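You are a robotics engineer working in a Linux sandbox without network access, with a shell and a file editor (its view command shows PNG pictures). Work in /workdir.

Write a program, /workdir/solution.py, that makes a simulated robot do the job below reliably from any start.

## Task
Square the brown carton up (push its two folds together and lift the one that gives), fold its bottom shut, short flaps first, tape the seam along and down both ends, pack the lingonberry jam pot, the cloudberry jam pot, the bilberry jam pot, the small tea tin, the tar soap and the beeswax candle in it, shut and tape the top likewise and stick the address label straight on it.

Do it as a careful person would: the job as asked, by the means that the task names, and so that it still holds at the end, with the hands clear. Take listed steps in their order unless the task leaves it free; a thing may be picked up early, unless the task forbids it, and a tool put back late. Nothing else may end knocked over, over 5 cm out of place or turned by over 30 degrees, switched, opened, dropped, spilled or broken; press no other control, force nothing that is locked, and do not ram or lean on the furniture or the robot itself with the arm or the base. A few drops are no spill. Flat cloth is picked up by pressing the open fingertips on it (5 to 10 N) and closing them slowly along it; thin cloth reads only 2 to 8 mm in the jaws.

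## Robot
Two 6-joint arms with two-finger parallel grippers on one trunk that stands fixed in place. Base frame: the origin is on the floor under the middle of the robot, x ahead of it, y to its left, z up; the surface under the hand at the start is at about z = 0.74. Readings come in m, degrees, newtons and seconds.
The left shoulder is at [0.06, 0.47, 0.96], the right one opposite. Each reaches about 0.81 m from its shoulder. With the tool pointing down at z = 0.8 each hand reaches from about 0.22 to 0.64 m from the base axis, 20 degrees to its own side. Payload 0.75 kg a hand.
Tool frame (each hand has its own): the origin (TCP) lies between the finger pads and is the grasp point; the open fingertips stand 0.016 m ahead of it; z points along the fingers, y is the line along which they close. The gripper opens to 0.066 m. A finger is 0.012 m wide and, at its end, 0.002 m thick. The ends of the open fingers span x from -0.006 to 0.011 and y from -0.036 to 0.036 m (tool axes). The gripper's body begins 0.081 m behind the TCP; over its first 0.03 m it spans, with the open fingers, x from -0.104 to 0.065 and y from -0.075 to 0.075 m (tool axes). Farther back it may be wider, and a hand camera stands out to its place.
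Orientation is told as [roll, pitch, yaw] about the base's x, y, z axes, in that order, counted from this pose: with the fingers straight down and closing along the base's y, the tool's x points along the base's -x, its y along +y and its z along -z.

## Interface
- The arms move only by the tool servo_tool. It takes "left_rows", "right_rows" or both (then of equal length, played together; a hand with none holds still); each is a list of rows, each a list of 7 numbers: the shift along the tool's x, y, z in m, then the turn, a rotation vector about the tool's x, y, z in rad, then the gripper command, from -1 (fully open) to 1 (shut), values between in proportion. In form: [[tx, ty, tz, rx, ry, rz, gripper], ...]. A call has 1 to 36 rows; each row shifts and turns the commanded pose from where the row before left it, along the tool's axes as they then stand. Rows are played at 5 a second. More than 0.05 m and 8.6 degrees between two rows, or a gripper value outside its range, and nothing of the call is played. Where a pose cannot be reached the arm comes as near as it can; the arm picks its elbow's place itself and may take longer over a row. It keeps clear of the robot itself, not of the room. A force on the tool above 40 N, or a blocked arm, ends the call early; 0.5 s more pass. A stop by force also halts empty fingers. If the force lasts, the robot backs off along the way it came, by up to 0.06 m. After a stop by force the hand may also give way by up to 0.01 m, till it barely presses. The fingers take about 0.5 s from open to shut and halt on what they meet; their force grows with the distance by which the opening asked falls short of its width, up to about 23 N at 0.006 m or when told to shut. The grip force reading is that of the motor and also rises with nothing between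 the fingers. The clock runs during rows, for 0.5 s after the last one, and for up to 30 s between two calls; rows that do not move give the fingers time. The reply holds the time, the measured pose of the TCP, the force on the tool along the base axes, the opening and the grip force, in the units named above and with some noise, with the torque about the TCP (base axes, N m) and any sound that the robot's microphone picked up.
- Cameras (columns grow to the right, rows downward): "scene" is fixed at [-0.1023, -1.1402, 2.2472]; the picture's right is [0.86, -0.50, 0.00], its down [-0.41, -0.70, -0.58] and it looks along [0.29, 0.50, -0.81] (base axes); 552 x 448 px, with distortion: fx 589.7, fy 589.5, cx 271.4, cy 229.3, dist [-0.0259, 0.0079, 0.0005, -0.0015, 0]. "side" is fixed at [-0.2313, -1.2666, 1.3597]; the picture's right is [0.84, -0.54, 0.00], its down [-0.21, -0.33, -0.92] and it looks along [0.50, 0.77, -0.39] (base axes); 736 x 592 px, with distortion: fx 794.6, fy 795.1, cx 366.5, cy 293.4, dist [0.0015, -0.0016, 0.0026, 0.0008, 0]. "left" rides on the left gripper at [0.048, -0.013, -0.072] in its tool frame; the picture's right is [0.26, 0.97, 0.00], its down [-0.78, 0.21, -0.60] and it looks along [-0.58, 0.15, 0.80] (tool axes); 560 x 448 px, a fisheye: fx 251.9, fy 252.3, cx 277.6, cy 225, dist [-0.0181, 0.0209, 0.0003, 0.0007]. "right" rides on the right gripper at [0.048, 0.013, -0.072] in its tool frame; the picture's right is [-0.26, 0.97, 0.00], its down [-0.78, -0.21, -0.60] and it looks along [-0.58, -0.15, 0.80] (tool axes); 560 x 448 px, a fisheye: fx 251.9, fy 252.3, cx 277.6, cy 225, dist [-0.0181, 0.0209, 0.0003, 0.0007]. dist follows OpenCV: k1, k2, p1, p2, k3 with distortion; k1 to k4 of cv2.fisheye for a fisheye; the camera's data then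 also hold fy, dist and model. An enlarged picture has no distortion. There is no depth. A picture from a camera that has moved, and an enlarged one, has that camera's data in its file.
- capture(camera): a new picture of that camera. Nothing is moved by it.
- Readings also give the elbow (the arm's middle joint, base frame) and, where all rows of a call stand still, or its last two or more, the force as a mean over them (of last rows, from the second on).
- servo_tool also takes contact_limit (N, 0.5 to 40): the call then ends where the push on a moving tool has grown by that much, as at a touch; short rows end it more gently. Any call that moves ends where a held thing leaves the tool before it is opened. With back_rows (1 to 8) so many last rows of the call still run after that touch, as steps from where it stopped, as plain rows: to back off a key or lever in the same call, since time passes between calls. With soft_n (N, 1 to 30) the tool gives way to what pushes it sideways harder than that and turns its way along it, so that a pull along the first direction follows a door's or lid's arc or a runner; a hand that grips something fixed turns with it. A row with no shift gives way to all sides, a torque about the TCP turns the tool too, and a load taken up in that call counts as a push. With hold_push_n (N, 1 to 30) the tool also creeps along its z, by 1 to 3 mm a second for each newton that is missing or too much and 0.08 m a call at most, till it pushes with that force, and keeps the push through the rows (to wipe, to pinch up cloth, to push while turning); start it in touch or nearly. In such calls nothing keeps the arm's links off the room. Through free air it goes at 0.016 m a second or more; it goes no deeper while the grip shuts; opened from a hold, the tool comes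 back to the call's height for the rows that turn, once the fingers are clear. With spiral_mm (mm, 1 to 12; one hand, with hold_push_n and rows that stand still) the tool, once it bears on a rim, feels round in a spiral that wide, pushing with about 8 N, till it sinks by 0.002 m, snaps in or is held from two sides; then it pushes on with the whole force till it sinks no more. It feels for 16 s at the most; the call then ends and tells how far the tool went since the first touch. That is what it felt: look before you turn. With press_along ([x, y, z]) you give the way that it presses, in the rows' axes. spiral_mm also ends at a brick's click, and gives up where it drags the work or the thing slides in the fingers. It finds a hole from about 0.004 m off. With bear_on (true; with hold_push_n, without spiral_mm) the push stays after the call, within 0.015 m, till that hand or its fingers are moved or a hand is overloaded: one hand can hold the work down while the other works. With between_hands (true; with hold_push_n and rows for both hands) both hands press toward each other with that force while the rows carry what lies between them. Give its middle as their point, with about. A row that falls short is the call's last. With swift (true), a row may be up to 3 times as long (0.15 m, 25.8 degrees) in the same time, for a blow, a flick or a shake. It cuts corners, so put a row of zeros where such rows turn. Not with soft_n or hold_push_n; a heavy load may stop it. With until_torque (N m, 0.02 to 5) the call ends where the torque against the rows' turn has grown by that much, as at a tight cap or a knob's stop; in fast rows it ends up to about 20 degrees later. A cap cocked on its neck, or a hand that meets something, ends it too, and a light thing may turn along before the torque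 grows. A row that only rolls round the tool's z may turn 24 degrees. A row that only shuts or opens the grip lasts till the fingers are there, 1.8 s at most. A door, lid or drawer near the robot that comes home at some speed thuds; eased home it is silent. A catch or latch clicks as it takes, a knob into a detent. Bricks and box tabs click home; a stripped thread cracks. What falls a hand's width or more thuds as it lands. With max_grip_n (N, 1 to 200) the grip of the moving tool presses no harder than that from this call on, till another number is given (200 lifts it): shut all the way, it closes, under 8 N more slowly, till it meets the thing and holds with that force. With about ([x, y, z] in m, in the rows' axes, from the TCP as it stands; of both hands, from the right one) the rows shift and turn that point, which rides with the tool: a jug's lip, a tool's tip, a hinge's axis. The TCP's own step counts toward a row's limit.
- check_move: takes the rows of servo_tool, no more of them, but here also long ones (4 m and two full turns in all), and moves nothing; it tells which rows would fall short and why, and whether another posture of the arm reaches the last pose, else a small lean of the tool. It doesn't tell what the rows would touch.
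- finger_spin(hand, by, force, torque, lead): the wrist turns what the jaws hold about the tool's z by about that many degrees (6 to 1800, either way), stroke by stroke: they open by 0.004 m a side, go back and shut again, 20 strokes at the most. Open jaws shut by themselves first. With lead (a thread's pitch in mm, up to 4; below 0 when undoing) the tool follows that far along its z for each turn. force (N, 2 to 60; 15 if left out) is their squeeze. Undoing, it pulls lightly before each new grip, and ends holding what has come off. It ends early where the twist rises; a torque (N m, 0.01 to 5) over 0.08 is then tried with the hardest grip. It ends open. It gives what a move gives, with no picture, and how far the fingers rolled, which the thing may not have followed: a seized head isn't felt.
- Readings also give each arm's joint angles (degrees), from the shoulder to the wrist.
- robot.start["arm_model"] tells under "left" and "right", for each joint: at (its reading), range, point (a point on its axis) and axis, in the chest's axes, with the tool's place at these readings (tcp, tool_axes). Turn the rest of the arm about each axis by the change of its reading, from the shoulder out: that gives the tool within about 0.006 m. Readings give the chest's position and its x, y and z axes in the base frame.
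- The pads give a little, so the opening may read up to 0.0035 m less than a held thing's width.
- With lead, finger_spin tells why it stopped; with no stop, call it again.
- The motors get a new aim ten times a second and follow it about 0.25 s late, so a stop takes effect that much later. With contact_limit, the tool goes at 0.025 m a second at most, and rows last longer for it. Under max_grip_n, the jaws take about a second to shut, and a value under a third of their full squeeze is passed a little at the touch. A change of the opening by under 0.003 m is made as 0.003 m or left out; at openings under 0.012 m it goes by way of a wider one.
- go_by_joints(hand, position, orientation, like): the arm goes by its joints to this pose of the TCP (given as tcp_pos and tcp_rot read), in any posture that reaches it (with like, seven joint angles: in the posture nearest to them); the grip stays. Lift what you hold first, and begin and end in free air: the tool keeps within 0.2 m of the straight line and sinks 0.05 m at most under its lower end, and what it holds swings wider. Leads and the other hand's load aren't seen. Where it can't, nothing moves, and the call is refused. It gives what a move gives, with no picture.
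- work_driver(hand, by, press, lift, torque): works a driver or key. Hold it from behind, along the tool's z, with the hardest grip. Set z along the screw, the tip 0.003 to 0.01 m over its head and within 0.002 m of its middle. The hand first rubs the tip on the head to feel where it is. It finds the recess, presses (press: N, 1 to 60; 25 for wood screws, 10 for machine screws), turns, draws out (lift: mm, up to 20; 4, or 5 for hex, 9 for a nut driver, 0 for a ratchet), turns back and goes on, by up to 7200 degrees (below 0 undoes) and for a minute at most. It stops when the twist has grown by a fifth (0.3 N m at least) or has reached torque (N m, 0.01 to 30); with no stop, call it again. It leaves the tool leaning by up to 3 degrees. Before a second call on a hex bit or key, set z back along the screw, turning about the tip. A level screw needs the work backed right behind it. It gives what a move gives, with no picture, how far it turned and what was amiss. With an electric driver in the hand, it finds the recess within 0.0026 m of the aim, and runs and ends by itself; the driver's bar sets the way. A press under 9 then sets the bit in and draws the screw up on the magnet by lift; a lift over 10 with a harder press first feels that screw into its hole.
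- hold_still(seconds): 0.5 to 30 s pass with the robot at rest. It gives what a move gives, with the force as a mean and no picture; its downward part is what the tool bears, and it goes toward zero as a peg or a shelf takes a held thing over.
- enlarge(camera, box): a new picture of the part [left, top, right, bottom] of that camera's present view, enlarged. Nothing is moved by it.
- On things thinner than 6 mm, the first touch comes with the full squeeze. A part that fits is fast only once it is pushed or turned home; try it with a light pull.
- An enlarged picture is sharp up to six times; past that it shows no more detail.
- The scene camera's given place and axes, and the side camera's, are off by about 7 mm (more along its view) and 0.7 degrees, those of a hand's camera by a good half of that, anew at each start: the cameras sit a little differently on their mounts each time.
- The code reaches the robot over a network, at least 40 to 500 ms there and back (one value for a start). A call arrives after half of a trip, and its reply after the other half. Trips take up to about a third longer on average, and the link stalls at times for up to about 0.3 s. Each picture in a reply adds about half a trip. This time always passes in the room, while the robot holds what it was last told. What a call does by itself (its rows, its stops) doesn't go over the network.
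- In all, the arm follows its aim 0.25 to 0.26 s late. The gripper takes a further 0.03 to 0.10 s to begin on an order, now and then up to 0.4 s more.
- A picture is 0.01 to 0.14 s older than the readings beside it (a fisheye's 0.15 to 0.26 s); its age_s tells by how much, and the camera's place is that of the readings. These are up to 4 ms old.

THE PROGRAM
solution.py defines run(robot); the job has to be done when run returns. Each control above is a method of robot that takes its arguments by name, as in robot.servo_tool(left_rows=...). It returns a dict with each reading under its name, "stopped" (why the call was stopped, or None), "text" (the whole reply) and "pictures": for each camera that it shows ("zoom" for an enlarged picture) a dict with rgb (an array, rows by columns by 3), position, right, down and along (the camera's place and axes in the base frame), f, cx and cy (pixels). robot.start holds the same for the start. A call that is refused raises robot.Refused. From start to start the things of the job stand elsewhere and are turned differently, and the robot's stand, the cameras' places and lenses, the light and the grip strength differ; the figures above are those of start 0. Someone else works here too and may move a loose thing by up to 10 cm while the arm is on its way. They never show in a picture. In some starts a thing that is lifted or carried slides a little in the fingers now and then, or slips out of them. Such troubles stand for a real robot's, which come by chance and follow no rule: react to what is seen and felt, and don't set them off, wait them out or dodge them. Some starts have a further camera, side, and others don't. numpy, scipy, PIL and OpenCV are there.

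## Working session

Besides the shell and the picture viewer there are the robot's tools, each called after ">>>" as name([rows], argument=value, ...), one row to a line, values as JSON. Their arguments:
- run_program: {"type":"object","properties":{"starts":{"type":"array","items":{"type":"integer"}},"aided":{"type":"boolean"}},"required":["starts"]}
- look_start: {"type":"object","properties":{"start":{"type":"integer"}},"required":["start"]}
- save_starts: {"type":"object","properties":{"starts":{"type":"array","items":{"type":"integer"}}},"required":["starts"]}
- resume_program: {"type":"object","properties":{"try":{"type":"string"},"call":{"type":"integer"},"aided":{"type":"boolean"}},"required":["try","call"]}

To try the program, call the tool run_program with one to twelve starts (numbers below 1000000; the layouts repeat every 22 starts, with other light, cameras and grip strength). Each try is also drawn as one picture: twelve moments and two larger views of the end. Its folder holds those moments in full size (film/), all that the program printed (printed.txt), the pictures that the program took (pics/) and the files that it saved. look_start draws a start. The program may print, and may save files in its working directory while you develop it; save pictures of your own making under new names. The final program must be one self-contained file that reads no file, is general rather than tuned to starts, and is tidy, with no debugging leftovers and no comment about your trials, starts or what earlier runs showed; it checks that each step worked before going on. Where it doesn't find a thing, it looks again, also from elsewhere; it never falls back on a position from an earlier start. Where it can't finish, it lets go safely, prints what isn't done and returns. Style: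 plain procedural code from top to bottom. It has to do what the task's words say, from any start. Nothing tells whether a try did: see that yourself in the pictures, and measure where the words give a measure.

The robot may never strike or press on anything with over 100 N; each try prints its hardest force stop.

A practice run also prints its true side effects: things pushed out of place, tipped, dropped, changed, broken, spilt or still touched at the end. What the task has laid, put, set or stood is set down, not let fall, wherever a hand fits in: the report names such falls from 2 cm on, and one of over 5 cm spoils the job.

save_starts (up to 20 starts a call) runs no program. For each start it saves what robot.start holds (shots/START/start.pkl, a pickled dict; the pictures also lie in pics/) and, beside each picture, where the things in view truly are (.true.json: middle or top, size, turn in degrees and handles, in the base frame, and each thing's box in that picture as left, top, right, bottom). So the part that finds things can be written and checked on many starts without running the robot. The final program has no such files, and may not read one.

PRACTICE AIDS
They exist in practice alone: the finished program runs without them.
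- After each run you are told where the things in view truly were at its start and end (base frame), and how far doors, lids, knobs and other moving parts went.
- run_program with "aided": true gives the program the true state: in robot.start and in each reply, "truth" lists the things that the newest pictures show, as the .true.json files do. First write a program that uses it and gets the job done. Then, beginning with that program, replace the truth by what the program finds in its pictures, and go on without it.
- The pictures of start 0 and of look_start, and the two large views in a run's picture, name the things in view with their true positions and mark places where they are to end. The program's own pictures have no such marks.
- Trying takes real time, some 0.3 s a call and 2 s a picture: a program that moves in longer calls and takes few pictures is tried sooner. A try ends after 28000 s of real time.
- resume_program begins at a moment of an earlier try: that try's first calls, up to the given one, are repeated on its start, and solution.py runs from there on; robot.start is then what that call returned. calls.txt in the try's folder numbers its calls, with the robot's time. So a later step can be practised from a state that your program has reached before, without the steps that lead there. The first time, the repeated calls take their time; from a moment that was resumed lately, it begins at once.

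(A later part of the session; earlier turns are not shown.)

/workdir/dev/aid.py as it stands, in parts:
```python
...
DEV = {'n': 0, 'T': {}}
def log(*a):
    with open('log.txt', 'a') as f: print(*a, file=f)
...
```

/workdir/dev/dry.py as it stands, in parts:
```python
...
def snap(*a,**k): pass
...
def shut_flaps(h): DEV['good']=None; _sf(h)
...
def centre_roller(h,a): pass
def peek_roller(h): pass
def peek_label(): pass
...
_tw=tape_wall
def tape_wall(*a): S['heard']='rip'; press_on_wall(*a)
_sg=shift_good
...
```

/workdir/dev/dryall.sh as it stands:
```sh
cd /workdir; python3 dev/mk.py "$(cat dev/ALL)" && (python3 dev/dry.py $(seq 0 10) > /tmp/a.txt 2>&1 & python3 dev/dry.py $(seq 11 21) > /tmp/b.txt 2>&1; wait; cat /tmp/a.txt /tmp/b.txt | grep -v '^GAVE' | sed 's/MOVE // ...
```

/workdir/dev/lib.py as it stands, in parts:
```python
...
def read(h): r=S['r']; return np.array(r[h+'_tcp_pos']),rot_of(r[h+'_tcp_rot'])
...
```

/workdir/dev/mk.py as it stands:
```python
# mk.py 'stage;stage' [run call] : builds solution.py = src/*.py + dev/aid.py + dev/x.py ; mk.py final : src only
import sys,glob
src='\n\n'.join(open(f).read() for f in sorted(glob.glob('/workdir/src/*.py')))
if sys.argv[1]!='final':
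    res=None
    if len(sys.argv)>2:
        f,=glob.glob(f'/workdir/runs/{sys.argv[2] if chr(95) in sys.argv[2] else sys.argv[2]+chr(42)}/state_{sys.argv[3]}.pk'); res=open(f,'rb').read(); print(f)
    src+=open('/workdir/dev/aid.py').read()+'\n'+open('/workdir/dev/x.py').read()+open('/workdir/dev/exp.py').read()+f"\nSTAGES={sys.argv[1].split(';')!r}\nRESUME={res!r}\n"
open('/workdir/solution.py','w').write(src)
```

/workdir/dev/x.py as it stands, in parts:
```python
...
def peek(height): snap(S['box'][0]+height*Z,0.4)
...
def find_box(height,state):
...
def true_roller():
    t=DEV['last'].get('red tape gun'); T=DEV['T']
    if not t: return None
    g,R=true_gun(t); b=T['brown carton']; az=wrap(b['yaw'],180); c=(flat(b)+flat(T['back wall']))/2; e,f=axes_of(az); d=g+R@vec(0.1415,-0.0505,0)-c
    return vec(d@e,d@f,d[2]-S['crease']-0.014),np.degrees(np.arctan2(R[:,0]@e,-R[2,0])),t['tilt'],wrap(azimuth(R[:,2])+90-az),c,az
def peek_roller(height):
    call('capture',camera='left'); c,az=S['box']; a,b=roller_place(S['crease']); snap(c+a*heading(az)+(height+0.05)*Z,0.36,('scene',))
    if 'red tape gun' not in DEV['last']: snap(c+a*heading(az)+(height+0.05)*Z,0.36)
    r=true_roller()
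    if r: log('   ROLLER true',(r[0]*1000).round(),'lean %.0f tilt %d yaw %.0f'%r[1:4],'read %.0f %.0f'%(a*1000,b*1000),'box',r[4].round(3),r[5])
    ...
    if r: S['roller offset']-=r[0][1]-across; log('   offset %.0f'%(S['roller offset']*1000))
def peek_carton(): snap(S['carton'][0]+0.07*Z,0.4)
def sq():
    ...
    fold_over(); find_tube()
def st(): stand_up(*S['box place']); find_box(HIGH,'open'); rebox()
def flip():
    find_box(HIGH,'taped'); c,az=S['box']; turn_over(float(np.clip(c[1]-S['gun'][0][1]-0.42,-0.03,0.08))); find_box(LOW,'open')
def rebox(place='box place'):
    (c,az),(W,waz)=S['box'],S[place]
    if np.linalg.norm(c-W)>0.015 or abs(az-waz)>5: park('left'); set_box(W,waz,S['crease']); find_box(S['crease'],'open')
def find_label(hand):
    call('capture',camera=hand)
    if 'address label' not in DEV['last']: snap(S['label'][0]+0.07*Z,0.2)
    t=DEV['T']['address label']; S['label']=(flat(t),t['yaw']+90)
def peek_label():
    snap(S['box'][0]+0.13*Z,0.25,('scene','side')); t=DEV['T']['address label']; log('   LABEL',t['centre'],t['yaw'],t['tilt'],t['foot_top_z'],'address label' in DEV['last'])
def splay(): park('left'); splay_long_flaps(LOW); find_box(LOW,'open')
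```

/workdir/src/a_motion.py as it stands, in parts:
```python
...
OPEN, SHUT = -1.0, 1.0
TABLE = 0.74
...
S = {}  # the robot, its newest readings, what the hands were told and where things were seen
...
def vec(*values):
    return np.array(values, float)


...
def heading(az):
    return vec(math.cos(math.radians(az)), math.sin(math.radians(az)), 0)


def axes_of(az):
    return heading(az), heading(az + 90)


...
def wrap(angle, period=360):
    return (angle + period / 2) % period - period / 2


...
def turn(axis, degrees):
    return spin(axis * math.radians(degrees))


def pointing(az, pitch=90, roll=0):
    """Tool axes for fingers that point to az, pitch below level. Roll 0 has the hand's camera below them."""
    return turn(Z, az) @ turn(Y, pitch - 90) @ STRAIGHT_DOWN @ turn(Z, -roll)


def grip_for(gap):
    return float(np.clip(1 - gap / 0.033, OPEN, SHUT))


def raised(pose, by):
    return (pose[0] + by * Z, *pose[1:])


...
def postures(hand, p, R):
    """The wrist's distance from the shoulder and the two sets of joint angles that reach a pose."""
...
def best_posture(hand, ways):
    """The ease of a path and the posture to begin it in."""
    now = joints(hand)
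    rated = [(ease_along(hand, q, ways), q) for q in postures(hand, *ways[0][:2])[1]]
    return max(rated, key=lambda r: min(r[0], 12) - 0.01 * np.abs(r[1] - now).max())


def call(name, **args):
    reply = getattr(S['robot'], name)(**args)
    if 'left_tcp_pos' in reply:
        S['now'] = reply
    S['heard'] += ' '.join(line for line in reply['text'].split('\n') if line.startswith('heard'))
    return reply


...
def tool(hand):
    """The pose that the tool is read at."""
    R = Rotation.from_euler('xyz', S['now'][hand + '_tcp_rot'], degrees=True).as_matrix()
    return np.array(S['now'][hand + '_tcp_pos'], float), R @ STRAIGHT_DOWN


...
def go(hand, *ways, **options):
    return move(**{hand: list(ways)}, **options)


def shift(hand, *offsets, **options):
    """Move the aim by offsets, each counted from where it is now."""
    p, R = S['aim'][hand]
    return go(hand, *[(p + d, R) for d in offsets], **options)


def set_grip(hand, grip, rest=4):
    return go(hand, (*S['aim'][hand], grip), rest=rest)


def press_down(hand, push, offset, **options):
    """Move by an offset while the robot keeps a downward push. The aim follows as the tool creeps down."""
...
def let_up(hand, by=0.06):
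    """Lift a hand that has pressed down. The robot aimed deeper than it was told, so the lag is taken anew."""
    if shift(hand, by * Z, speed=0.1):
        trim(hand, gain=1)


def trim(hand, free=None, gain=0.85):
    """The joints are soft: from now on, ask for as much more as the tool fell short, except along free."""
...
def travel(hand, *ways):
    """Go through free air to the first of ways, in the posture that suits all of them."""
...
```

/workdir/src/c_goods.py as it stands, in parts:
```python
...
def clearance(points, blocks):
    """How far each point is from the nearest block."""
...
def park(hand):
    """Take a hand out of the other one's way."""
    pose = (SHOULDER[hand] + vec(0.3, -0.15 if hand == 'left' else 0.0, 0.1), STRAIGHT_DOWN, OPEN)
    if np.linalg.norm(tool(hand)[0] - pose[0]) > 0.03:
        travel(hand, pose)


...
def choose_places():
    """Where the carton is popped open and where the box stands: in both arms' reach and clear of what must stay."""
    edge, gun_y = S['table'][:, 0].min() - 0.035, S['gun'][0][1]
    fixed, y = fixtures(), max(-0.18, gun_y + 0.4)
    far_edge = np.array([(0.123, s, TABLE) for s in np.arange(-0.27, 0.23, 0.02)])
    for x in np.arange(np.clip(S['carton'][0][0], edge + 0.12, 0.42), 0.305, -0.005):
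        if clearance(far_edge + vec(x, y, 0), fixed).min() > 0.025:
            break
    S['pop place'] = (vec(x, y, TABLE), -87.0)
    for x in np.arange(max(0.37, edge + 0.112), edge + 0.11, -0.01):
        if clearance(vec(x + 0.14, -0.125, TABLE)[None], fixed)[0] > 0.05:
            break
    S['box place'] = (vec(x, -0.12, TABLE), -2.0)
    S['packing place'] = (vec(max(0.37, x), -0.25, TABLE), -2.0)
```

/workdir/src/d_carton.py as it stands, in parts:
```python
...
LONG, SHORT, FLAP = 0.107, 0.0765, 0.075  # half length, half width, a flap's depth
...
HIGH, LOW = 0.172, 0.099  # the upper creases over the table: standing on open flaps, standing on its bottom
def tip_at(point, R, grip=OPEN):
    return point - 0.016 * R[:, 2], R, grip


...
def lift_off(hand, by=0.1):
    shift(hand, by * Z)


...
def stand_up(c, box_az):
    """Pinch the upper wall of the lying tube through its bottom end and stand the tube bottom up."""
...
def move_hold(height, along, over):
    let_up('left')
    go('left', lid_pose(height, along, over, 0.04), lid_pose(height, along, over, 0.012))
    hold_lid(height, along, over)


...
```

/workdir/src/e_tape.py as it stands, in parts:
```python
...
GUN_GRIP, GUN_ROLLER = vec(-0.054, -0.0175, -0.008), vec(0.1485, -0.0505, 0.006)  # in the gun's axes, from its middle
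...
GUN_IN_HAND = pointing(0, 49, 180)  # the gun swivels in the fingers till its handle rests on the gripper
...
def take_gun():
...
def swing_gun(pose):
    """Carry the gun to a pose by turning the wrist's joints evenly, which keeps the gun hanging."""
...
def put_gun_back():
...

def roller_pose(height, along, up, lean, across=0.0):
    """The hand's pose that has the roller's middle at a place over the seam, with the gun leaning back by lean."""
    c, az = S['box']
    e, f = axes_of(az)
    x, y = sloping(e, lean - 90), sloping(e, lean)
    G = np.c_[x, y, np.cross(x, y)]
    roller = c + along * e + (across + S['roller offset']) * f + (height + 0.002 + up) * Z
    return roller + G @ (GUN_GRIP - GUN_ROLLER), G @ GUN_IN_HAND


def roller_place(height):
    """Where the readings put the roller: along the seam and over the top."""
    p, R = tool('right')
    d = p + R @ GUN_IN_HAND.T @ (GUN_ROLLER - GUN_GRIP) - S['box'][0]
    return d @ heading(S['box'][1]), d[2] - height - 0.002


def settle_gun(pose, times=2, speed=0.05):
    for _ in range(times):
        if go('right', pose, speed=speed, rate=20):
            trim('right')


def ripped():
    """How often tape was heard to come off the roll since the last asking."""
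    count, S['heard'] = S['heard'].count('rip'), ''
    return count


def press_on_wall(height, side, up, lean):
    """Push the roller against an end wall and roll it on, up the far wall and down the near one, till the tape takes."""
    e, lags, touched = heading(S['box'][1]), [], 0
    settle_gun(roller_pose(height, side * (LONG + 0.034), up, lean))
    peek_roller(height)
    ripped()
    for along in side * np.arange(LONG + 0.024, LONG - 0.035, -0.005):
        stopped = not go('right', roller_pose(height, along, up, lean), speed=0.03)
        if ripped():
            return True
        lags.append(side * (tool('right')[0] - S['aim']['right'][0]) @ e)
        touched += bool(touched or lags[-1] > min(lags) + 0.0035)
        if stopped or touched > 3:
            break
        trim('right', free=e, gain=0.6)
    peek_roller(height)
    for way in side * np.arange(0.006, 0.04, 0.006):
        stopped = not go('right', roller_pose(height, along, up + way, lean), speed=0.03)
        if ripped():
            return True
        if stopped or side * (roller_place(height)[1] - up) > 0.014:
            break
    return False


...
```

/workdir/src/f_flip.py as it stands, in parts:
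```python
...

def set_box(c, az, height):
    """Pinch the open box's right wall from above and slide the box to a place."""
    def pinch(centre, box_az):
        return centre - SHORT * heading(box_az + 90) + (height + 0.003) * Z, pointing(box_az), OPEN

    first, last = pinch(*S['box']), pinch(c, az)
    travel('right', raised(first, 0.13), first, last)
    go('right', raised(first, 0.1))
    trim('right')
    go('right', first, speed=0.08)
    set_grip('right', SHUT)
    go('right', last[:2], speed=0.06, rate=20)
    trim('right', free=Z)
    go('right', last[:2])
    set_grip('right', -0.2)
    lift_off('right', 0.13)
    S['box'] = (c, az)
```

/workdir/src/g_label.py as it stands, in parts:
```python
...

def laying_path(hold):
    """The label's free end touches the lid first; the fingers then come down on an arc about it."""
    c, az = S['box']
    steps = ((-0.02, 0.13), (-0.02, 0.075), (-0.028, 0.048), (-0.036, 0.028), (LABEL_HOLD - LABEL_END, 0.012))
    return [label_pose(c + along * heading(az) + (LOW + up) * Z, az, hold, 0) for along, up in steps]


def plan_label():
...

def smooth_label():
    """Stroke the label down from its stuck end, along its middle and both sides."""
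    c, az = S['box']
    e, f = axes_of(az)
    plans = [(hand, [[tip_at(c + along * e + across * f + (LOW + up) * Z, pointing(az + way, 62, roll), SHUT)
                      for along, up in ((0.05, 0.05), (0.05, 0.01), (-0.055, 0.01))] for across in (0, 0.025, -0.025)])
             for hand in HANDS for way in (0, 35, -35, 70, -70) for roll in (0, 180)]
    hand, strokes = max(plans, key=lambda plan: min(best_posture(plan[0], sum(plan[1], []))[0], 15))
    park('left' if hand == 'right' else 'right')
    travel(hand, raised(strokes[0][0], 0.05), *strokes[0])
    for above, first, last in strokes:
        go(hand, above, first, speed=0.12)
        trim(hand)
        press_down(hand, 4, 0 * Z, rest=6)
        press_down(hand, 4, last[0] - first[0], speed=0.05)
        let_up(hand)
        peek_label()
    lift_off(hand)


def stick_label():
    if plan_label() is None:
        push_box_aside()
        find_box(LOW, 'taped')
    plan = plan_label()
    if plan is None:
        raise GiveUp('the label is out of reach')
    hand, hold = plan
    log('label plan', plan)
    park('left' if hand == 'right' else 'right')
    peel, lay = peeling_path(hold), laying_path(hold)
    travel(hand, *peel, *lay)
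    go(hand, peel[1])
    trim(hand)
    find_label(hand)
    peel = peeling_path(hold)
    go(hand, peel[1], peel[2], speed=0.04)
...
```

```bash
cd /workdir && python3 - <<'EOF'
p='src/e_tape.py'; s=open(p).read()
s=s.replace("roller = c + along * e + (across + S['roller offset']) * f + (height + 0.002 + up) * Z","roller = c + along * e + across * f + (height + 0.002 + up) * Z")
s=s.replace("def roller_pose(height, along, up, lean, across=0.0):","def roller_pose(along, across, up, lean):")
s=s.replace("(height + 0.002 + up) * Z\n    return roller","(S['crease'] + 0.002 + up) * Z\n    return roller")
a=s.index('def roller_place'); b=s.index('def settle_gun')
s=s[:a]+'''def roller_place():
    """Where the readings put the roller: along the seam, left of it and over the lid."""
    (p, R), (c, az) = tool('right'), S['box']
    return (p + R @ GUN_IN_HAND.T @ (GUN_ROLLER - GUN_GRIP) - c - (S['crease'] + 0.002) * Z) @ turn(Z, az)


'''+s[b:]
i=s.index('def press_on_wall')
s=s[:i]+'''def press_on_wall(side, left, up, lean, steps):
    """Push the roller against an end wall, left of the seam, and draw it to the right till the tape takes.

    The gun gives in the fingers, so the push goes on for some steps after the hand has begun to lag."""
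    e, lags, touched = heading(S['box'][1]), [], 0
    settle_gun(roller_pose(side * (LONG + 0.036), left, up, lean))
    peek_roller()
    ripped()
    for along in side * np.arange(LONG + 0.024, LONG - 0.05, -0.005):
        stopped = not go('right', roller_pose(along, left, up, lean), speed=0.03)
        if ripped():
            return True
        lags.append(side * (tool('right')[0] - S['aim']['right'][0]) @ e)
        touched += bool(touched or lags[-1] > min(lags) + 0.0035)
        if stopped or touched > steps or (not touched and side * along < LONG - 0.022):
            break
        trim('right', free=e, gain=0.6)
    peek_roller()
    for across in np.arange(left - 0.007, left - 0.07, -0.007) if touched and not stopped else ():
        stopped = not go('right', roller_pose(along, across, up, lean), speed=0.03)
        if ripped():
            return True
        if stopped:
            break
    peek_roller()
    go('right', roller_pose(side * (LONG + 0.036), roller_place()[1], up, lean), speed=0.05)
    return False


def tape_wall(side, left, up, lean):
    for farther, higher, steps in ((0, 0, 3), (0.016, 0.007, 5), (0.016, -0.007, 5), (0.03, 0, 7)):
        taken = press_on_wall(side, left + farther, up + higher * (1 if side > 0 else -1.8), lean, steps)
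        peek_roller()
        log('wall', side, taken, lean, farther)
        if taken:
            return True
    return False


def find_seam(push):
    """Press the roller on the lid, left of the seam, and draw it to the right till the tape takes; then centre it."""
    f = heading(S['box'][1] + 90)
    press_down('right', push, 0 * Z, rest=10)
    peek_roller()
    for step in range(9):
        if ripped():
            log('   top found', step, (roller_place() * 1000).round())
            press_down('right', push, -(0.009 if step else 0.005) * f)
            return True
        press_down('right', push, -0.005 * f)
    return False


def roll_along(to, push):
    """Roll over the lid with a steady push. Where the tape does not take, go back and try a little aside."""
    e, f = axes_of(S['box'][1])
    press_down('right', push, 0 * Z, rest=6)
    (taken, _, level), asides = roller_place(), [-0.011, 0.022, -0.032, 0.042, -0.021]
    while roller_place()[0] > to and roller_place()[2] > level - 0.009:
        press_down('right', push, -0.012 * e, speed=0.04)
        trim('right', free=e, gain=0.4)
        along, count = roller_place()[0], ripped()
        log('   top at', (roller_place() * 1000).round(), count)
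        if count:
            taken = along
        elif along < taken - 0.03 and taken > -0.07:
            peek_roller()
            if not asides:
                return False
            press_down('right', push, (taken - along + 0.005) * e + asides.pop(0) * f, speed=0.04)
    return True


def cut_tape():
    """Tip the gun forward on the near wall till its blade cuts."""
    wall, across, up = roller_place()
    for lean, off in ((45, 0.007), (32, 0.007), (24, 0.009), (16, 0.008)):
        go('right', roller_pose(wall - off, across, up - 0.012, lean), speed=0.04, rate=20)
        if 'snap' in S['heard']:
            break
    log('cut', lean, 'snap' in S['heard'])
    go('right', roller_pose(wall - 0.04, across, -0.03, 25), roller_pose(wall - 0.04, across, 0.07, 15), speed=0.06, rate=20)


def tape_seam():
    take_gun()
    swing_gun(roller_pose(0.06, -0.2, 0.08, 10))
    lean = next(a for a in range(8, 60) if postures('right', *roller_pose(LONG + 0.02, 0, -0.02, a))[0] < 0.563)
    go('right', roller_pose(LONG + 0.02, -0.04, 0.07, lean + 8))
    settle_gun(roller_pose(LONG + 0.036, 0.004, 0.04, lean + 6), times=1, speed=0.1)
    tape_wall(1, 0.004, -0.019, lean)
    wall, across, _ = roller_place()
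    log('wall at', wall - LONG, across)
    go('right', roller_pose(wall + 0.012, across, 0, 15), roller_pose(wall + 0.006, across, 0.034, 12), speed=0.04, rate=15)
    settle_gun(roller_pose(wall - 0.017, across + 0.004, 0.03, 10), times=1)
    find_seam(4)
    peek_roller()
    roll_along(0.02, 4)
    peek_roller()
    move_hold(S['crease'], -0.04, -0.052)
    roll_along(-LONG - 0.025, 3)
    peek_roller()
    along, across, _ = roller_place()
    let_up('right', 0.045)
    move_hold(S['crease'], -0.015, 0.005)
    go('right', roller_pose(along - 0.01, across, 0.04, 10), speed=0.05)
    settle_gun(roller_pose(-LONG - 0.036, across + 0.022, 0.03, 61), times=1)
    tape_wall(-1, across + 0.022, -0.016, 61)
    cut_tape()
    let_up('left', 0.08)
    shift('left', 0.05 * Z + 0.1 * heading(S['box'][1] + 90))
    go('right', roller_pose(-0.05, -0.2, 0.07, 10))
    put_gun_back()
    peek(S['crease'])
'''
open(p,'w').write(s)

p='src/f_flip.py'; s=open(p).read()
a=s.index('def set_box')
s=s[:a]+'''def slide_box(c, az):
    """Pinch the open box's right wall from above and slide the box to a place."""
    def pinch(centre, box_az):
        return centre - SHORT * heading(box_az + 90) + (S['crease'] + 0.003) * Z, pointing(box_az - S['hand yaw']), OPEN

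    first, last = pinch(*S['box']), pinch(c, az)
    travel('right', raised(first, 0.13), first, last)
    go('right', raised(first, 0.1))
    trim('right')
    go('right', first, speed=0.08)
    set_grip('right', SHUT)
    go('right', last[:2], speed=0.06, rate=20)
    trim('right', free=Z, gain=0.6)
    go('right', last[:2])
    set_grip('right', -0.2)
    lift_off('right', 0.13)
    S['box'] = (c, az)


def bring_box(c, az):
    """Slide the open box till it is seen at a place. What it ends turned by tells how askew the right hand truly is."""
    for _ in range(3):
        if np.linalg.norm(S['box'][0] - c) < 0.016 and abs(S['box'][1] - az) < 3.5:
            return
        park('left')
        slide_box(c, az)
        find_box(S['crease'], 'open')
        S['hand yaw'] += 0.8 * (S['box'][1] - az)
'''
s=s.replace("    c, az = S['box']\n    f = heading(az + 90)\n\n    def pose","    c, az = S['box']\n    az = np.clip(az, -8, 6)\n    f = heading(az + 90)\n\n    def pose")
open(p,'w').write(s)

p='src/c_goods.py'; s=open(p).read()
s=s.replace("clearance(vec(x + 0.14, -0.125, TABLE)[None]","clearance(vec(x + 0.14, -0.125, TABLE)[None]").replace("S['box place'] = (vec(x, -0.12, TABLE), -2.0)","S['box place'] = (vec(x, -0.115, TABLE), -5.0)")
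open(p,'w').write(s)

p='src/g_label.py'; s=open(p).read()
a=s.index('def smooth_label'); b=s.index('def stick_label')
s=s[:a]+'''def press_label():
    """Dab the label down with both fingertips, from end to end."""
    c, az = S['box']
    plans = [(hand, [tip_at(c + along * heading(az) + (LOW + 0.02) * Z, pointing(az + way, pitch), grip_for(0.04))
                     for along in (0.042, 0.014, -0.014, -0.042)])
             for hand in HANDS for way, pitch in ((0, 90), (180, 90), (0, 75))]
    hand, dabs = max(plans, key=lambda plan: min(best_posture(*plan)[0], 15))
    park('left' if hand == 'right' else 'right')
    travel(hand, raised(dabs[0], 0.08), *dabs)
    for dab in dabs:
        go(hand, dab, speed=0.1)
        trim(hand)
        go(hand, raised(dab, -0.02 - 0.008), speed=0.04, rest=3)
        go(hand, raised(dab, 0.015), speed=0.1, rest=0)
    peek_label()
    lift_off(hand)


'''+s[b:]
s=s.replace("    smooth_label()","    press_label()")
s=s.replace('''def laying_path(hold):
    """The label's free end touches the lid first; the fingers then come down on an arc about it."""
    c, az = S['box']
''','''def laying_path(hold, askew=0):
    """The label's free end touches the lid first; the fingers then come down on an arc about it."""
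    c, az = S['box'][0], S['box'][1] - askew
''')
s=s.replace('''    trim(hand)
    peek_label()
    go(hand, *lay[2:], speed=0.03)
    peek_label()
    press_down(hand, 3, 0 * Z, rest=7)
    peek_label()
''','''    trim(hand)
    askew = 0
    for _ in range(3):
        more = label_askew(hand)
        if abs(more) < 1:
            break
        askew += more
        lay = laying_path(hold, askew)
        go(hand, lay[1], speed=0.05)
        trim(hand)
    go(hand, *lay[2:], speed=0.03)
    press_down(hand, 3, 0 * Z, rest=7)
    peek_label()
''')
s=s.replace("rest=4)\n    peek_label()\n","rest=4)\n")
open(p,'w').write(s)

p='dev/x.py'; s=open(p).read()
a=s.index('def peek_roller'); b=s.index('def peek_carton')
s=s[:a]+'''def peek_roller():
    c,az=S['box']; a=roller_place(); snap(c+a[0]*heading(az)+(S['crease']+0.05)*Z,0.36)
    if 'red tape gun' not in DEV['last']: snap(c+a[0]*heading(az)+(S['crease']+0.05)*Z,0.36,('scene',))
    r=true_roller()
    if r: log('   ROLLER true',(r[0]*1000+vec(0,0,12)).round(),'lean %.0f tilt %d yaw %.0f'%r[1:4],'read',(a*1000).round(),'box',r[4].round(3),r[5])
'''+s[b:]
s=s.replace("def st(): stand_up(*S['box place']); find_box(HIGH,'open'); rebox()","def st(): stand_up(*S['box place']); find_box(HIGH,'open'); S['hand yaw']=0.8*(S['box'][1]-S['box place'][1]); rebox()")
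a=s.index('def rebox'); b=s.index('def find_label')
s=s[:a]+"def rebox(place='box place'): bring_box(*S[place])\n"+s[b:]
s+='''def label_askew(hand):
    call('capture',camera=hand); peek_label(); return wrap(DEV['T']['address label']['yaw']+90-DEV['T']['brown carton']['yaw'],180)
def lab(): find_box(LOW,'taped'); stick_label(); park('left'); park('right'); find_box(LOW,'taped'); peek_label()
'''
open(p,'w').write(s)
open('dev/ALL','w').write("survey;clear_work_area;place_carton;sq;st;shut_flaps(HIGH);tape_seam;flip;rebox('packing place');pack;splay;rebox;shut_flaps(LOW);tape_seam;lab\n")
p='dev/dry.py'; s=open(p).read()
s=s.replace("def peek_roller(h): pass","def peek_roller(): pass\ndef label_askew(h): return 0").replace("def tape_wall(*a): S['heard']='rip'; press_on_wall(*a)","def tape_wall(*a): press_on_wall(*a,3)\n_rp=ripped\ndef ripped(): return 1 if 'roll_along' in [f.name for f in traceback.extract_stack()] else 0")
open(p,'w').write(s)
EOF
bash dev/dryall.sh 2>&1 | sed -E 's/GAVE WAY True 0.007 \| //; s/label plan //; s/ ==== end [0-9]+ t[0-9]+ [0-9:]+//; s/cpu [0-9]+ //' | cut -c1-220
```

```text
0 M6 P3 | GAVE UP the carton could not be brought within reach |  114 t219 00:31:00 | NEAR fix r place_carton -1
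1 M8 P2 | GAVE WAY True .007 | ('right', (38, 0, -90)) |  716 t1363
2 M8 P7 | GAVE WAY True .007 | GAVE UP the label is out of reach |  745 t1390 00:31:09 | NEAR fix r stand_up 9 | E r turn_over -3 | E r both -4
3 M6 P2 | GAVE WAY True .007 | ('right', (38, 0, -90)) |  690 t1312
4 M7 P2 | GAVE WAY True .007 | ('left', (30, 0, 90)) |  695 t1318 00:31:15 | NEAR fix r stand_up 10 | E r back_off -4
5 M6 P3 | GAVE WAY True .007 | ('right', (38, 0, 90)) |  702 t1341 00:31:24 | NEAR cloud r place_carton 9 | NEAR fix r place_carton 10 | NEAR fix r stand_up
6 M7 P2 | GAVE WAY True .007 | ('left', (30, 0, 90)) |  698 t1323 00:31:31 | E r fold_over -4
7 M6 P1 | GAVE WAY True .007 | GAVE UP no way to move the beeswax candle |  436 t824
8 M7 P2 | GAVE WAY True .007 | ('right', (38, 0, -90)) |  703 t1341 00:31:38 | NEAR lingo l pop_open
9 M7 P2 | GAVE WAY True .007 | ('left', (30, 20, 90)) |  695 t1321 00:31:41 | E l look_at -3
10 M8 P2 | GAVE WAY True .007 | ('right', (30, 20, 90)) |  715 t1376
11 M8 P1 | GAVE WAY True .007 | ('left', (30, 0, 90)) |  689 t1290 00:30:56 | E r fold_over -6
12 M7 P2 | GAVE WAY True .007 | ('left', (30, -20, -90)) |  697 t1325 00:31:00 | E l look_at -6 | E l begin_left_flap -2 | E l fold_long_flaps -2
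13 M10 P2 | GAVE WAY True .007 | ('right', (38, 20, 90)) |  740 t1420
14 M7 P1 | GAVE WAY True .007 | ('left', (30, 0, 90)) |  681 t1287
15 M8 P1 | GAVE WAY True .007 | ('right', (30, 0, 90)) |  700 t1339 00:31:11 | E r take_gun -16 | E r swing_gun -16 | E r put_gun_back -8 | E l look_at -9 | E l push_box_aside -6
16 M7 P2 | GAVE WAY True .007 | ('left', (30, 35, 90)) |  696 t1320
17 M7 P2 | GAVE WAY True .007 | ('left', (30, 35, 90)) |  697 t1328
18 M6 P1 | GAVE WAY True .007 | GAVE UP no way to move the tar soap |  428 t809 00:31:20 | E r fold_over -5 | E l look_at -6
19 M6 P4 | GAVE WAY True .007 | ('left', (30, 35, 90)) |  708 t1350 00:31:26 | NEAR fix r place_carton
20 M8 P2 | GAVE WAY True .007 | ('right', (38, 0, 90)) |  714 t1345 00:31:29 | NEAR fix r stand_up
21 M6 P2 | GAVE WAY True .007 | ('right', (38, 0, 90)) |  689 t1325
```

```bash
cd /workdir && for s in 14 11; do grep -h "====" runs/084_start$s/log.txt | awk '{split($NF,a,":"); t=a[1]*3600+a[2]*60+a[3]; if(NR>1){d=t-p; if(d<0)d+=86400; printf "%s %ds/%d | ", n, d, substr($(NF-1),2)-q}; p=t; q=substr($(NF-1),2); n=substr($2,1,9)} END{print ""}'; done; nproc; uptime
```

```text
survey 24s/23 | clear_wor 114s/132 | place_car 20s/22 | sq 108s/101 | st 34s/34 | shut_flap 143s/127 | tape_seam 292s/190 | flip 80s/70 | rebox('pa 30s/32 | pack 269s/278 | rebox 31s/25 | splay 26s/28 | shut_flap 172s/124 | tape_seam 517s/272 | stick_lab 149s/89 | 
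survey 20s/16 | clear_wor 88s/89 | place_car 40s/49 | sq 88s/79 | st 30s/29 | shut_flap 114s/101 | tape_seam 244s/151 | flip 64s/52 | rebox('pa 28s/28 | pack 230s/236 | rebox 23s/20 | splay 21s/22 | shut_flap 139s/100 | tape_seam 259s/134 | stick_lab 103s/68 | 
2
 00:32:10 up 13:03,  0 users,  load average: 0.79, 0.31, 0.11
```

```bash
cd /workdir && python3 dev/mk.py "$(cat dev/ALL)"
```

```text
(no output)
```

>>> run_program(starts=[1,8,14,20], aided=true)

```text
start 1: the program ran to its end; ended at 303 s after 212 calls; force stops 0; side effects: none; picture: runs/085_start1/film.png
truly, at the start (base frame, m): brown carton middle [0.45, -0.275, 0.742], turned -90.0 degrees; lingonberry jam pot middle [0.496, -0.118, 0.771], turned -61.0 degrees; brown carton inside top [0.408, -0.275, 0.818], turned -90.0 degrees; cloudberry jam pot middle [0.36, 0.163, 0.771], turned -85.0 degrees; bilberry jam pot middle [0.488, 0.052, 0.771], turned -6.0 degrees; small tea tin middle [0.408, -0.104, 0.774], turned 112.0 degrees; tar soap middle [0.363, 0.079, 0.753], turned 65.0 degrees; beeswax candle middle [0.442, -0.015, 0.769], turned 81.0 degrees; address label middle [0.605, -0.02, 0.815], turned -90.0 degrees; brown carton front bottom flap middle [0.364, -0.275, 0.742], turned to 0.0 degrees (shut 90.0, open 0.0); brown carton left bottom flap middle [0.367, -0.245, 0.748], turned to 0.0 degrees (shut 90.0, open 0.0); brown carton back bottom flap middle [0.363, -0.425, 0.751], turned to 0.0 degrees (shut 90.0, open 0.0); brown carton left wall middle [0.45, -0.245, 0.748], turned to 2.0 degrees (shut 90.0, open 0.0); brown carton back wall middle [0.45, -0.425, 0.751], turned to 178.0 degrees (shut 90.0, open 0.0); brown carton right bottom flap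 middle [0.367, -0.455, 0.744], turned to -0.0 degrees (shut 90.0, open 0.0); brown carton right wall middle [0.45, -0.455, 0.744], turned to 2.0 degrees (shut 90.0, open 0.0)
truly, at the end (base frame, m): brown carton middle [0.399, -0.138, 0.742], turned -79.0 degrees; lingonberry jam pot middle [0.526, -0.807, 0.771], turned 150.0 degrees; brown carton inside top [0.358, -0.146, 0.819], turned -79.0 degrees; cloudberry jam pot middle [0.36, 0.211, 0.771], turned -100.0 degrees; bilberry jam pot middle [0.527, 0.107, 0.771], turned 9.0 degrees; small tea tin middle [0.28, -0.835, 0.774], turned 116.0 degrees; tar soap middle [0.466, 0.195, 0.753], turned 15.0 degrees; beeswax candle middle [0.424, -0.829, 0.769], turned 83.0 degrees; address label middle [0.605, -0.02, 0.815], turned -90.0 degrees; brown carton back bottom flap middle [0.342, -0.301, 0.751], turned to 0.3 degrees (shut 90.0, open 0.0); brown carton right bottom flap middle [0.352, -0.33, 0.744], turned to 0.1 degrees (shut 90.0, open 0.0); brown carton back wall middle [0.427, -0.285, 0.751], turned to 178.0 degrees (shut 90.0, open 0.0); brown carton right wall middle [0.433, -0.315, 0.744], turned to 2.0 degrees (shut 90.0, open 0.0); brown carton front bottom flap middle [0.314, -0.154, 0.742], turned to -0.0 degrees (shut 90.0, open 0.0); brown carton left wall middle [0.394, -0.108, 0.748], turned to 2.0 degrees (shut 90.0, open 0.0); brown carton left top flap middle [0.475, -0.093, 0.748], turned to 0.2 degrees (shut 90.0, open 0.0)
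truly, parts that move: brown carton front bottom flap turns from 90 (shut) to 0 (open) degrees: 0 at the start, 0 to 0 on the way, -0 at the end; brown carton left bottom flap turns from 90 (shut) to 0 (open) degrees: 0 at the start, 0 to 0.2 on the way, 0.2 at the end; brown carton back bottom flap turns from 90 (shut) to 0 (open) degrees: 0 at the start, 0 to 0.3 on the way, 0.3 at the end; brown carton left wall turns from 90 (shut) to 0 (open) degrees: 2 at the start, 2 to 2 on the way, 2 at the end; brown carton back wall turns from 90 (shut) to 0 (open) degrees: 178 at the start, 178 to 178 on the way, 178 at the end; brown carton right bottom flap turns from 90 (shut) to 0 (open) degrees: -0 at the start, -0 to 0.1 on the way, 0.1 at the end; brown carton right wall turns from 90 (shut) to 0 (open) degrees: 2 at the start, 2 to 2 on the way, 2 at the end; brown carton right top flap turns from 90 (shut) to 0 (open) degrees: -0 at the start, -0 to -0 on the way, -0 at the end
GAVE UP st the right arm finds no way

start 8: the program ran to its end; ended at 1359 s after 965 calls; force stops 0; side effects: none; picture: runs/085_start8/film.png
truly, at the start (base frame, m): lingonberry jam pot middle [0.513, 0.073, 0.771], turned -123.0 degrees; brown carton inside top [0.443, -0.351, 0.818], turned -88.0 degrees; cloudberry jam pot middle [0.487, -0.115, 0.771], turned 52.0 degrees; bilberry jam pot middle [0.356, 0.177, 0.771], turned 168.0 degrees; small tea tin middle [0.507, -0.029, 0.774], turned -132.0 degrees; tar soap middle [0.381, 0.001, 0.753], turned 27.0 degrees; beeswax candle middle [0.397, -0.099, 0.769], turned -47.0 degrees; address label middle [0.605, -0.02, 0.815], turned -90.0 degrees; brown carton left bottom flap middle [0.401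, -0.322, 0.748], turned to 0.0 degrees (shut 90.0, open 0.0); brown carton front bottom flap middle [0.399, -0.353, 0.742], turned to 0.0 degrees (shut 90.0, open 0.0); brown carton left wall middle [0.484, -0.319, 0.748], turned to 2.0 degrees (shut 90.0, open 0.0); brown carton left top flap middle [0.566, -0.316, 0.748], turned to 0.0 degrees (shut 90.0, open 0.0); brown carton back bottom flap middle [0.404, -0.502, 0.751], turned to 0.0 degrees (shut 90.0, open 0.0); brown carton front top flap middle [0.571, -0.346, 0.742], turned to 0.0 degrees (shut 90.0, open 0.0); brown carton back wall middle [0.491, -0.499, 0.751], turned to 178.0 degrees (shut 90.0, open 0.0); brown carton right bottom flap middle [0.41, -0.532, 0.744], turned to -0.0 degrees (shut 90.0, open 0.0)
truly, at the end (base frame, m): brown carton middle [0.386, -0.044, 0.79], turned -6.0 degrees; lingonberry jam pot middle [0.434, -0.164, 0.779], turned 92.0 degrees; brown carton inside top [0.378, -0.12, 0.748], turned -6.0 degrees; cloudberry jam pot middle [0.307, -0.141, 0.779], turned 73.0 degrees; bilberry jam pot middle [0.458, -0.095, 0.779], turned -75.0 degrees; small tea tin middle [0.313, -0.075, 0.781], turned 100.0 degrees; tar soap middle [0.388, -0.093, 0.756], turned -99.0 degrees; beeswax candle middle [0.373, -0.151, 0.772], turned 84.0 degrees; address label middle [0.383, -0.12, 0.84], turned -95.0 degrees; brown carton front top flap middle [0.382, -0.082, 0.838], turned to 90.2 degrees (shut 90.0, open 0.0); brown carton back top flap middle [0.381, -0.16, 0.838], turned to 90.3 degrees (shut 90.0, open 0.0); brown carton left top flap middle [0.313, -0.112, 0.834], turned to 90.0 degrees (shut 90.0, open 0.0); brown carton back wall middle [0.377, -0.197, 0.79], turned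 to 92.5 degrees (shut 90.0, open 0.0); brown carton right top flap middle [0.45, -0.129, 0.834], turned to 90.0 degrees (shut 90.0, open 0.0); brown carton right wall middle [0.488, -0.132, 0.79], turned to 87.5 degrees (shut 90.0, open 0.0); brown carton left wall middle [0.275, -0.11, 0.79], turned to 87.5 degrees (shut 90.0, open 0.0)
truly, parts that move: brown carton left bottom flap turns from 90 (shut) to 0 (open) degrees: 0 at the start, 0 to 112.8 on the way, 89.7 at the end; brown carton front bottom flap turns from 90 (shut) to 0 (open) degrees: 0 at the start, -0.1 to 90.3 on the way, 90 at the end; brown carton left wall turns from 90 (shut) to 0 (open) degrees: 2 at the start, 2 to 106.5 on the way, 87.5 at the end; brown carton left top flap turns from 90 (shut) to 0 (open) degrees: 0 at the start, 0 to 106.2 on the way, 90 at the end; brown carton back bottom flap turns from 90 (shut) to 0 (open) degrees: 0 at the start, -9.8 to 90.3 on the way, 90 at the end; brown carton front top flap turns from 90 (shut) to 0 (open) degrees: 0 at the start, -7.6 to 90.3 on the way, 90.2 at the end; brown carton back wall turns from 90 (shut) to 0 (open) degrees: 178 at the start, 45 to 178 on the way, 92.5 at the end; brown carton right bottom flap turns from 90 (shut) to 0 (open) degrees: -0 at the start, -0.1 to 113.5 on the way, 89.7 at the end

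start 14: the program ran to its end; ended at 1544 s after 871 calls; force stops 0; side effects: none; picture: runs/085_start14/film.png
truly, at the start (base frame, m): brown carton middle [0.492, -0.179, 0.742], turned -90.0 degrees; lingonberry jam pot middle [0.463, 0.011, 0.771], turned -120.0 degrees; brown carton inside top [0.45, -0.179, 0.818], turned -90.0 degrees; cloudberry jam pot middle [0.335, 0.017, 0.771], turned -67.0 degrees; bilberry jam pot middle [0.496, 0.105, 0.771], turned -87.0 degrees; small tea tin middle [0.567, -0.004, 0.774], turned 1.0 degrees; tar soap middle [0.554, 0.266, 0.753], turned -61.0 degrees; beeswax candle middle [0.388, 0.128, 0.769], turned 46.0 degrees; address label middle [0.616, 0.113, 0.815], turned -100.0 degrees; brown carton back bottom flap middle [0.405, -0.328, 0.751], turned to 0.0 degrees (shut 90.0, open 0.0); brown carton front bottom flap middle [0.406, -0.178, 0.742], turned to 0.0 degrees (shut 90.0, open 0.0); brown carton left bottom flap middle [0.41, -0.148, 0.748], turned to 0.0 degrees (shut 90.0, open 0.0); brown carton back wall middle [0.491, -0.329, 0.751], turned to 178.0 degrees (shut 90.0, open 0.0); brown carton right bottom flap middle [0.409, -0.359, 0.744], turned to -0.0 degrees (shut 90.0, open 0.0); brown carton left wall middle [0.493, -0.149, 0.748], turned to 2.0 degrees (shut 90.0, open 0.0); brown carton right wall middle [0.491, -0.359, 0.744], turned to 2.0 degrees (shut 90.0, open 0.0)
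truly, at the end (base frame, m): brown carton middle [0.389, -0.046, 0.79], turned -6.0 degrees; lingonberry jam pot middle [0.451, -0.169, 0.779], turned -173.0 degrees; brown carton inside top [0.382, -0.123, 0.748], turned -6.0 degrees; cloudberry jam pot middle [0.313, -0.152, 0.779], turned -16.0 degrees; bilberry jam pot middle [0.456, -0.1, 0.779], turned -31.0 degrees; small tea tin middle [0.312, -0.084, 0.781], turned 43.0 degrees; tar soap middle [0.386, -0.088, 0.756], turned -95.0 degrees; beeswax candle middle [0.381, -0.157, 0.772], turned -172.0 degrees; address label middle [0.383, -0.122, 0.84], turned -100.0 degrees; brown carton front top flap middle [0.385, -0.084, 0.838], turned to 90.3 degrees (shut 90.0, open 0.0); brown carton back top flap middle [0.384, -0.162, 0.838], turned to 90.3 degrees (shut 90.0, open 0.0); brown carton left top flap middle [0.316, -0.114, 0.834], turned to 90.0 degrees (shut 90.0, open 0.0); brown carton back wall middle [0.38, -0.2, 0.79], turned to 92.5 degrees (shut 90.0, open 0.0); brown carton right top flap middle [0.453, -0.131, 0.834], turned to 90.0 degrees (shut 90.0, open 0.0); brown carton left wall middle [0.278, -0.112, 0.79], turned to 87.5 degrees (shut 90.0, open 0.0); brown carton right wall middle [0.491, -0.134, 0.79], turned to 87.5 degrees (shut 90.0, open 0.0)
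truly, parts that move: brown carton back bottom flap turns from 90 (shut) to 0 (open) degrees: 0 at the start, -4.4 to 90.3 on the way, 90 at the end; brown carton front bottom flap turns from 90 (shut) to 0 (open) degrees: 0 at the start, -1.2 to 90.3 on the way, 90 at the end; brown carton left bottom flap turns from 90 (shut) to 0 (open) degrees: 0 at the start, 0 to 110.6 on the way, 89.7 at the end; brown carton back wall turns from 90 (shut) to 0 (open) degrees: 178 at the start, 45 to 178 on the way, 92.5 at the end; brown carton right bottom flap turns from 90 (shut) to 0 (open) degrees: -0 at the start, -0 to 110.5 on the way, 89.7 at the end; brown carton left wall turns from 90 (shut) to 0 (open) degrees: 2 at the start, 2 to 101.3 on the way, 87.5 at the end; brown carton right wall turns from 90 (shut) to 0 (open) degrees: 2 at the start, 2 to 135 on the way, 87.5 at the end; brown carton back top flap turns from 90 (shut) to 0 (open) degrees: 0 at the start, -6.5 to 90.3 on the way, 90.3 at the end

start 20: the program ran to its end; ended at 467 s after 328 calls; force stops 2, the hardest at 45 N; side effects: none; picture: runs/085_start20/film.png
truly, at the start (base frame, m): brown carton middle [0.413, -0.228, 0.742], turned -119.0 degrees; lingonberry jam pot middle [0.332, 0.113, 0.771], turned 7.0 degrees; brown carton inside top [0.377, -0.208, 0.818], turned -119.0 degrees; cloudberry jam pot middle [0.425, 0.057, 0.771], turned -114.0 degrees; bilberry jam pot middle [0.546, 0.125, 0.771], turned 156.0 degrees; small tea tin middle [0.304, 0.026, 0.774], turned -72.0 degrees; tar soap middle [0.426, 0.151, 0.753], turned 68.0 degrees; beeswax candle middle [0.438, -0.053, 0.769], turned -155.0 degrees; address label middle [0.558,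 -0.015, 0.815], turned -73.0 degrees; brown carton left top flap middle [0.5, -0.242, 0.748], turned to 0.0 degrees (shut 90.0, open 0.0); brown carton front top flap middle [0.489, -0.27, 0.742], turned to 0.0 degrees (shut 90.0, open 0.0); brown carton left wall middle [0.428, -0.202, 0.748], turned to 2.0 degrees (shut 90.0, open 0.0); brown carton back top flap middle [0.416, -0.401, 0.751], turned to 0.0 degrees (shut 90.0, open 0.0); brown carton back wall middle [0.34, -0.359, 0.751], turned to 178.0 degrees (shut 90.0, open 0.0); brown carton left bottom flap middle [0.356, -0.162, 0.748], turned to 0.0 degrees (shut 90.0, open 0.0); brown carton front bottom flap middle [0.338, -0.186, 0.742], turned to 0.0 degrees (shut 90.0, open 0.0)
truly, at the end (base frame, m): brown carton middle [0.383, -0.08, 0.864], turned 153.0 degrees; lingonberry jam pot middle [0.272, 0.143, 0.771], turned -52.0 degrees; brown carton inside top [0.349, -0.149, 0.906], turned 153.0 degrees; cloudberry jam pot middle [0.56, -0.416, 0.771], turned -129.0 degrees; bilberry jam pot middle [0.546, 0.125, 0.771], turned 156.0 degrees; small tea tin middle [0.28, -0.606, 0.774], turned -71.0 degrees; tar soap middle [0.406, 0.21, 0.753], turned 62.0 degrees; beeswax candle middle [0.528, -0.498, 0.769], turned -81.0 degrees; address label middle [0.558, -0.015, 0.815], turned -73.0 degrees; brown carton back bottom flap middle [0.318, -0.22, 0.95], turned to -1.0 degrees (shut 90.0, open 0.0); brown carton front bottom flap middle [0.383, -0.081, 0.95], turned to 0.9 degrees (shut 90.0, open 0.0); brown carton left bottom flap middle [0.418, -0.185, 0.931], turned to 53.7 degrees (shut 90.0, open 0.0); brown carton right bottom flap middle [0.288, -0.117, 0.92], turned to 72.2 degrees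 (shut 90.0, open 0.0); brown carton back wall middle [0.318, -0.219, 0.864], turned to 88.6 degrees (shut 90.0, open 0.0); brown carton right wall middle [0.255, -0.102, 0.864], turned to 91.4 degrees (shut 90.0, open 0.0); brown carton left wall middle [0.446, -0.198, 0.864], turned to 91.4 degrees (shut 90.0, open 0.0)
truly, parts that move: brown carton left top flap turns from 90 (shut) to 0 (open) degrees: 0 at the start, 0 to 0.1 on the way, 0.1 at the end; brown carton front top flap turns from 90 (shut) to 0 (open) degrees: 0 at the start, -3.3 to 0.6 on the way, -2 at the end; brown carton left wall turns from 90 (shut) to 0 (open) degrees: 2 at the start, 2 to 107.2 on the way, 91.4 at the end; brown carton back top flap turns from 90 (shut) to 0 (open) degrees: 0 at the start, -8.4 to 5.1 on the way, 3.2 at the end; brown carton back wall turns from 90 (shut) to 0 (open) degrees: 178 at the start, 45 to 178 on the way, 88.6 at the end; brown carton left bottom flap turns from 90 (shut) to 0 (open) degrees: 0 at the start, 0 to 106.3 on the way, 53.7 at the end; brown carton front bottom flap turns from 90 (shut) to 0 (open) degrees: 0 at the start, -1.6 to 6.4 on the way, 0.9 at the end; brown carton right top flap turns from 90 (shut) to 0 (open) degrees: -0 at the start, -0 to -0 on the way, -0 at the end
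GAVE UP shut_flaps(HIGH) the flaps could not be shut
```

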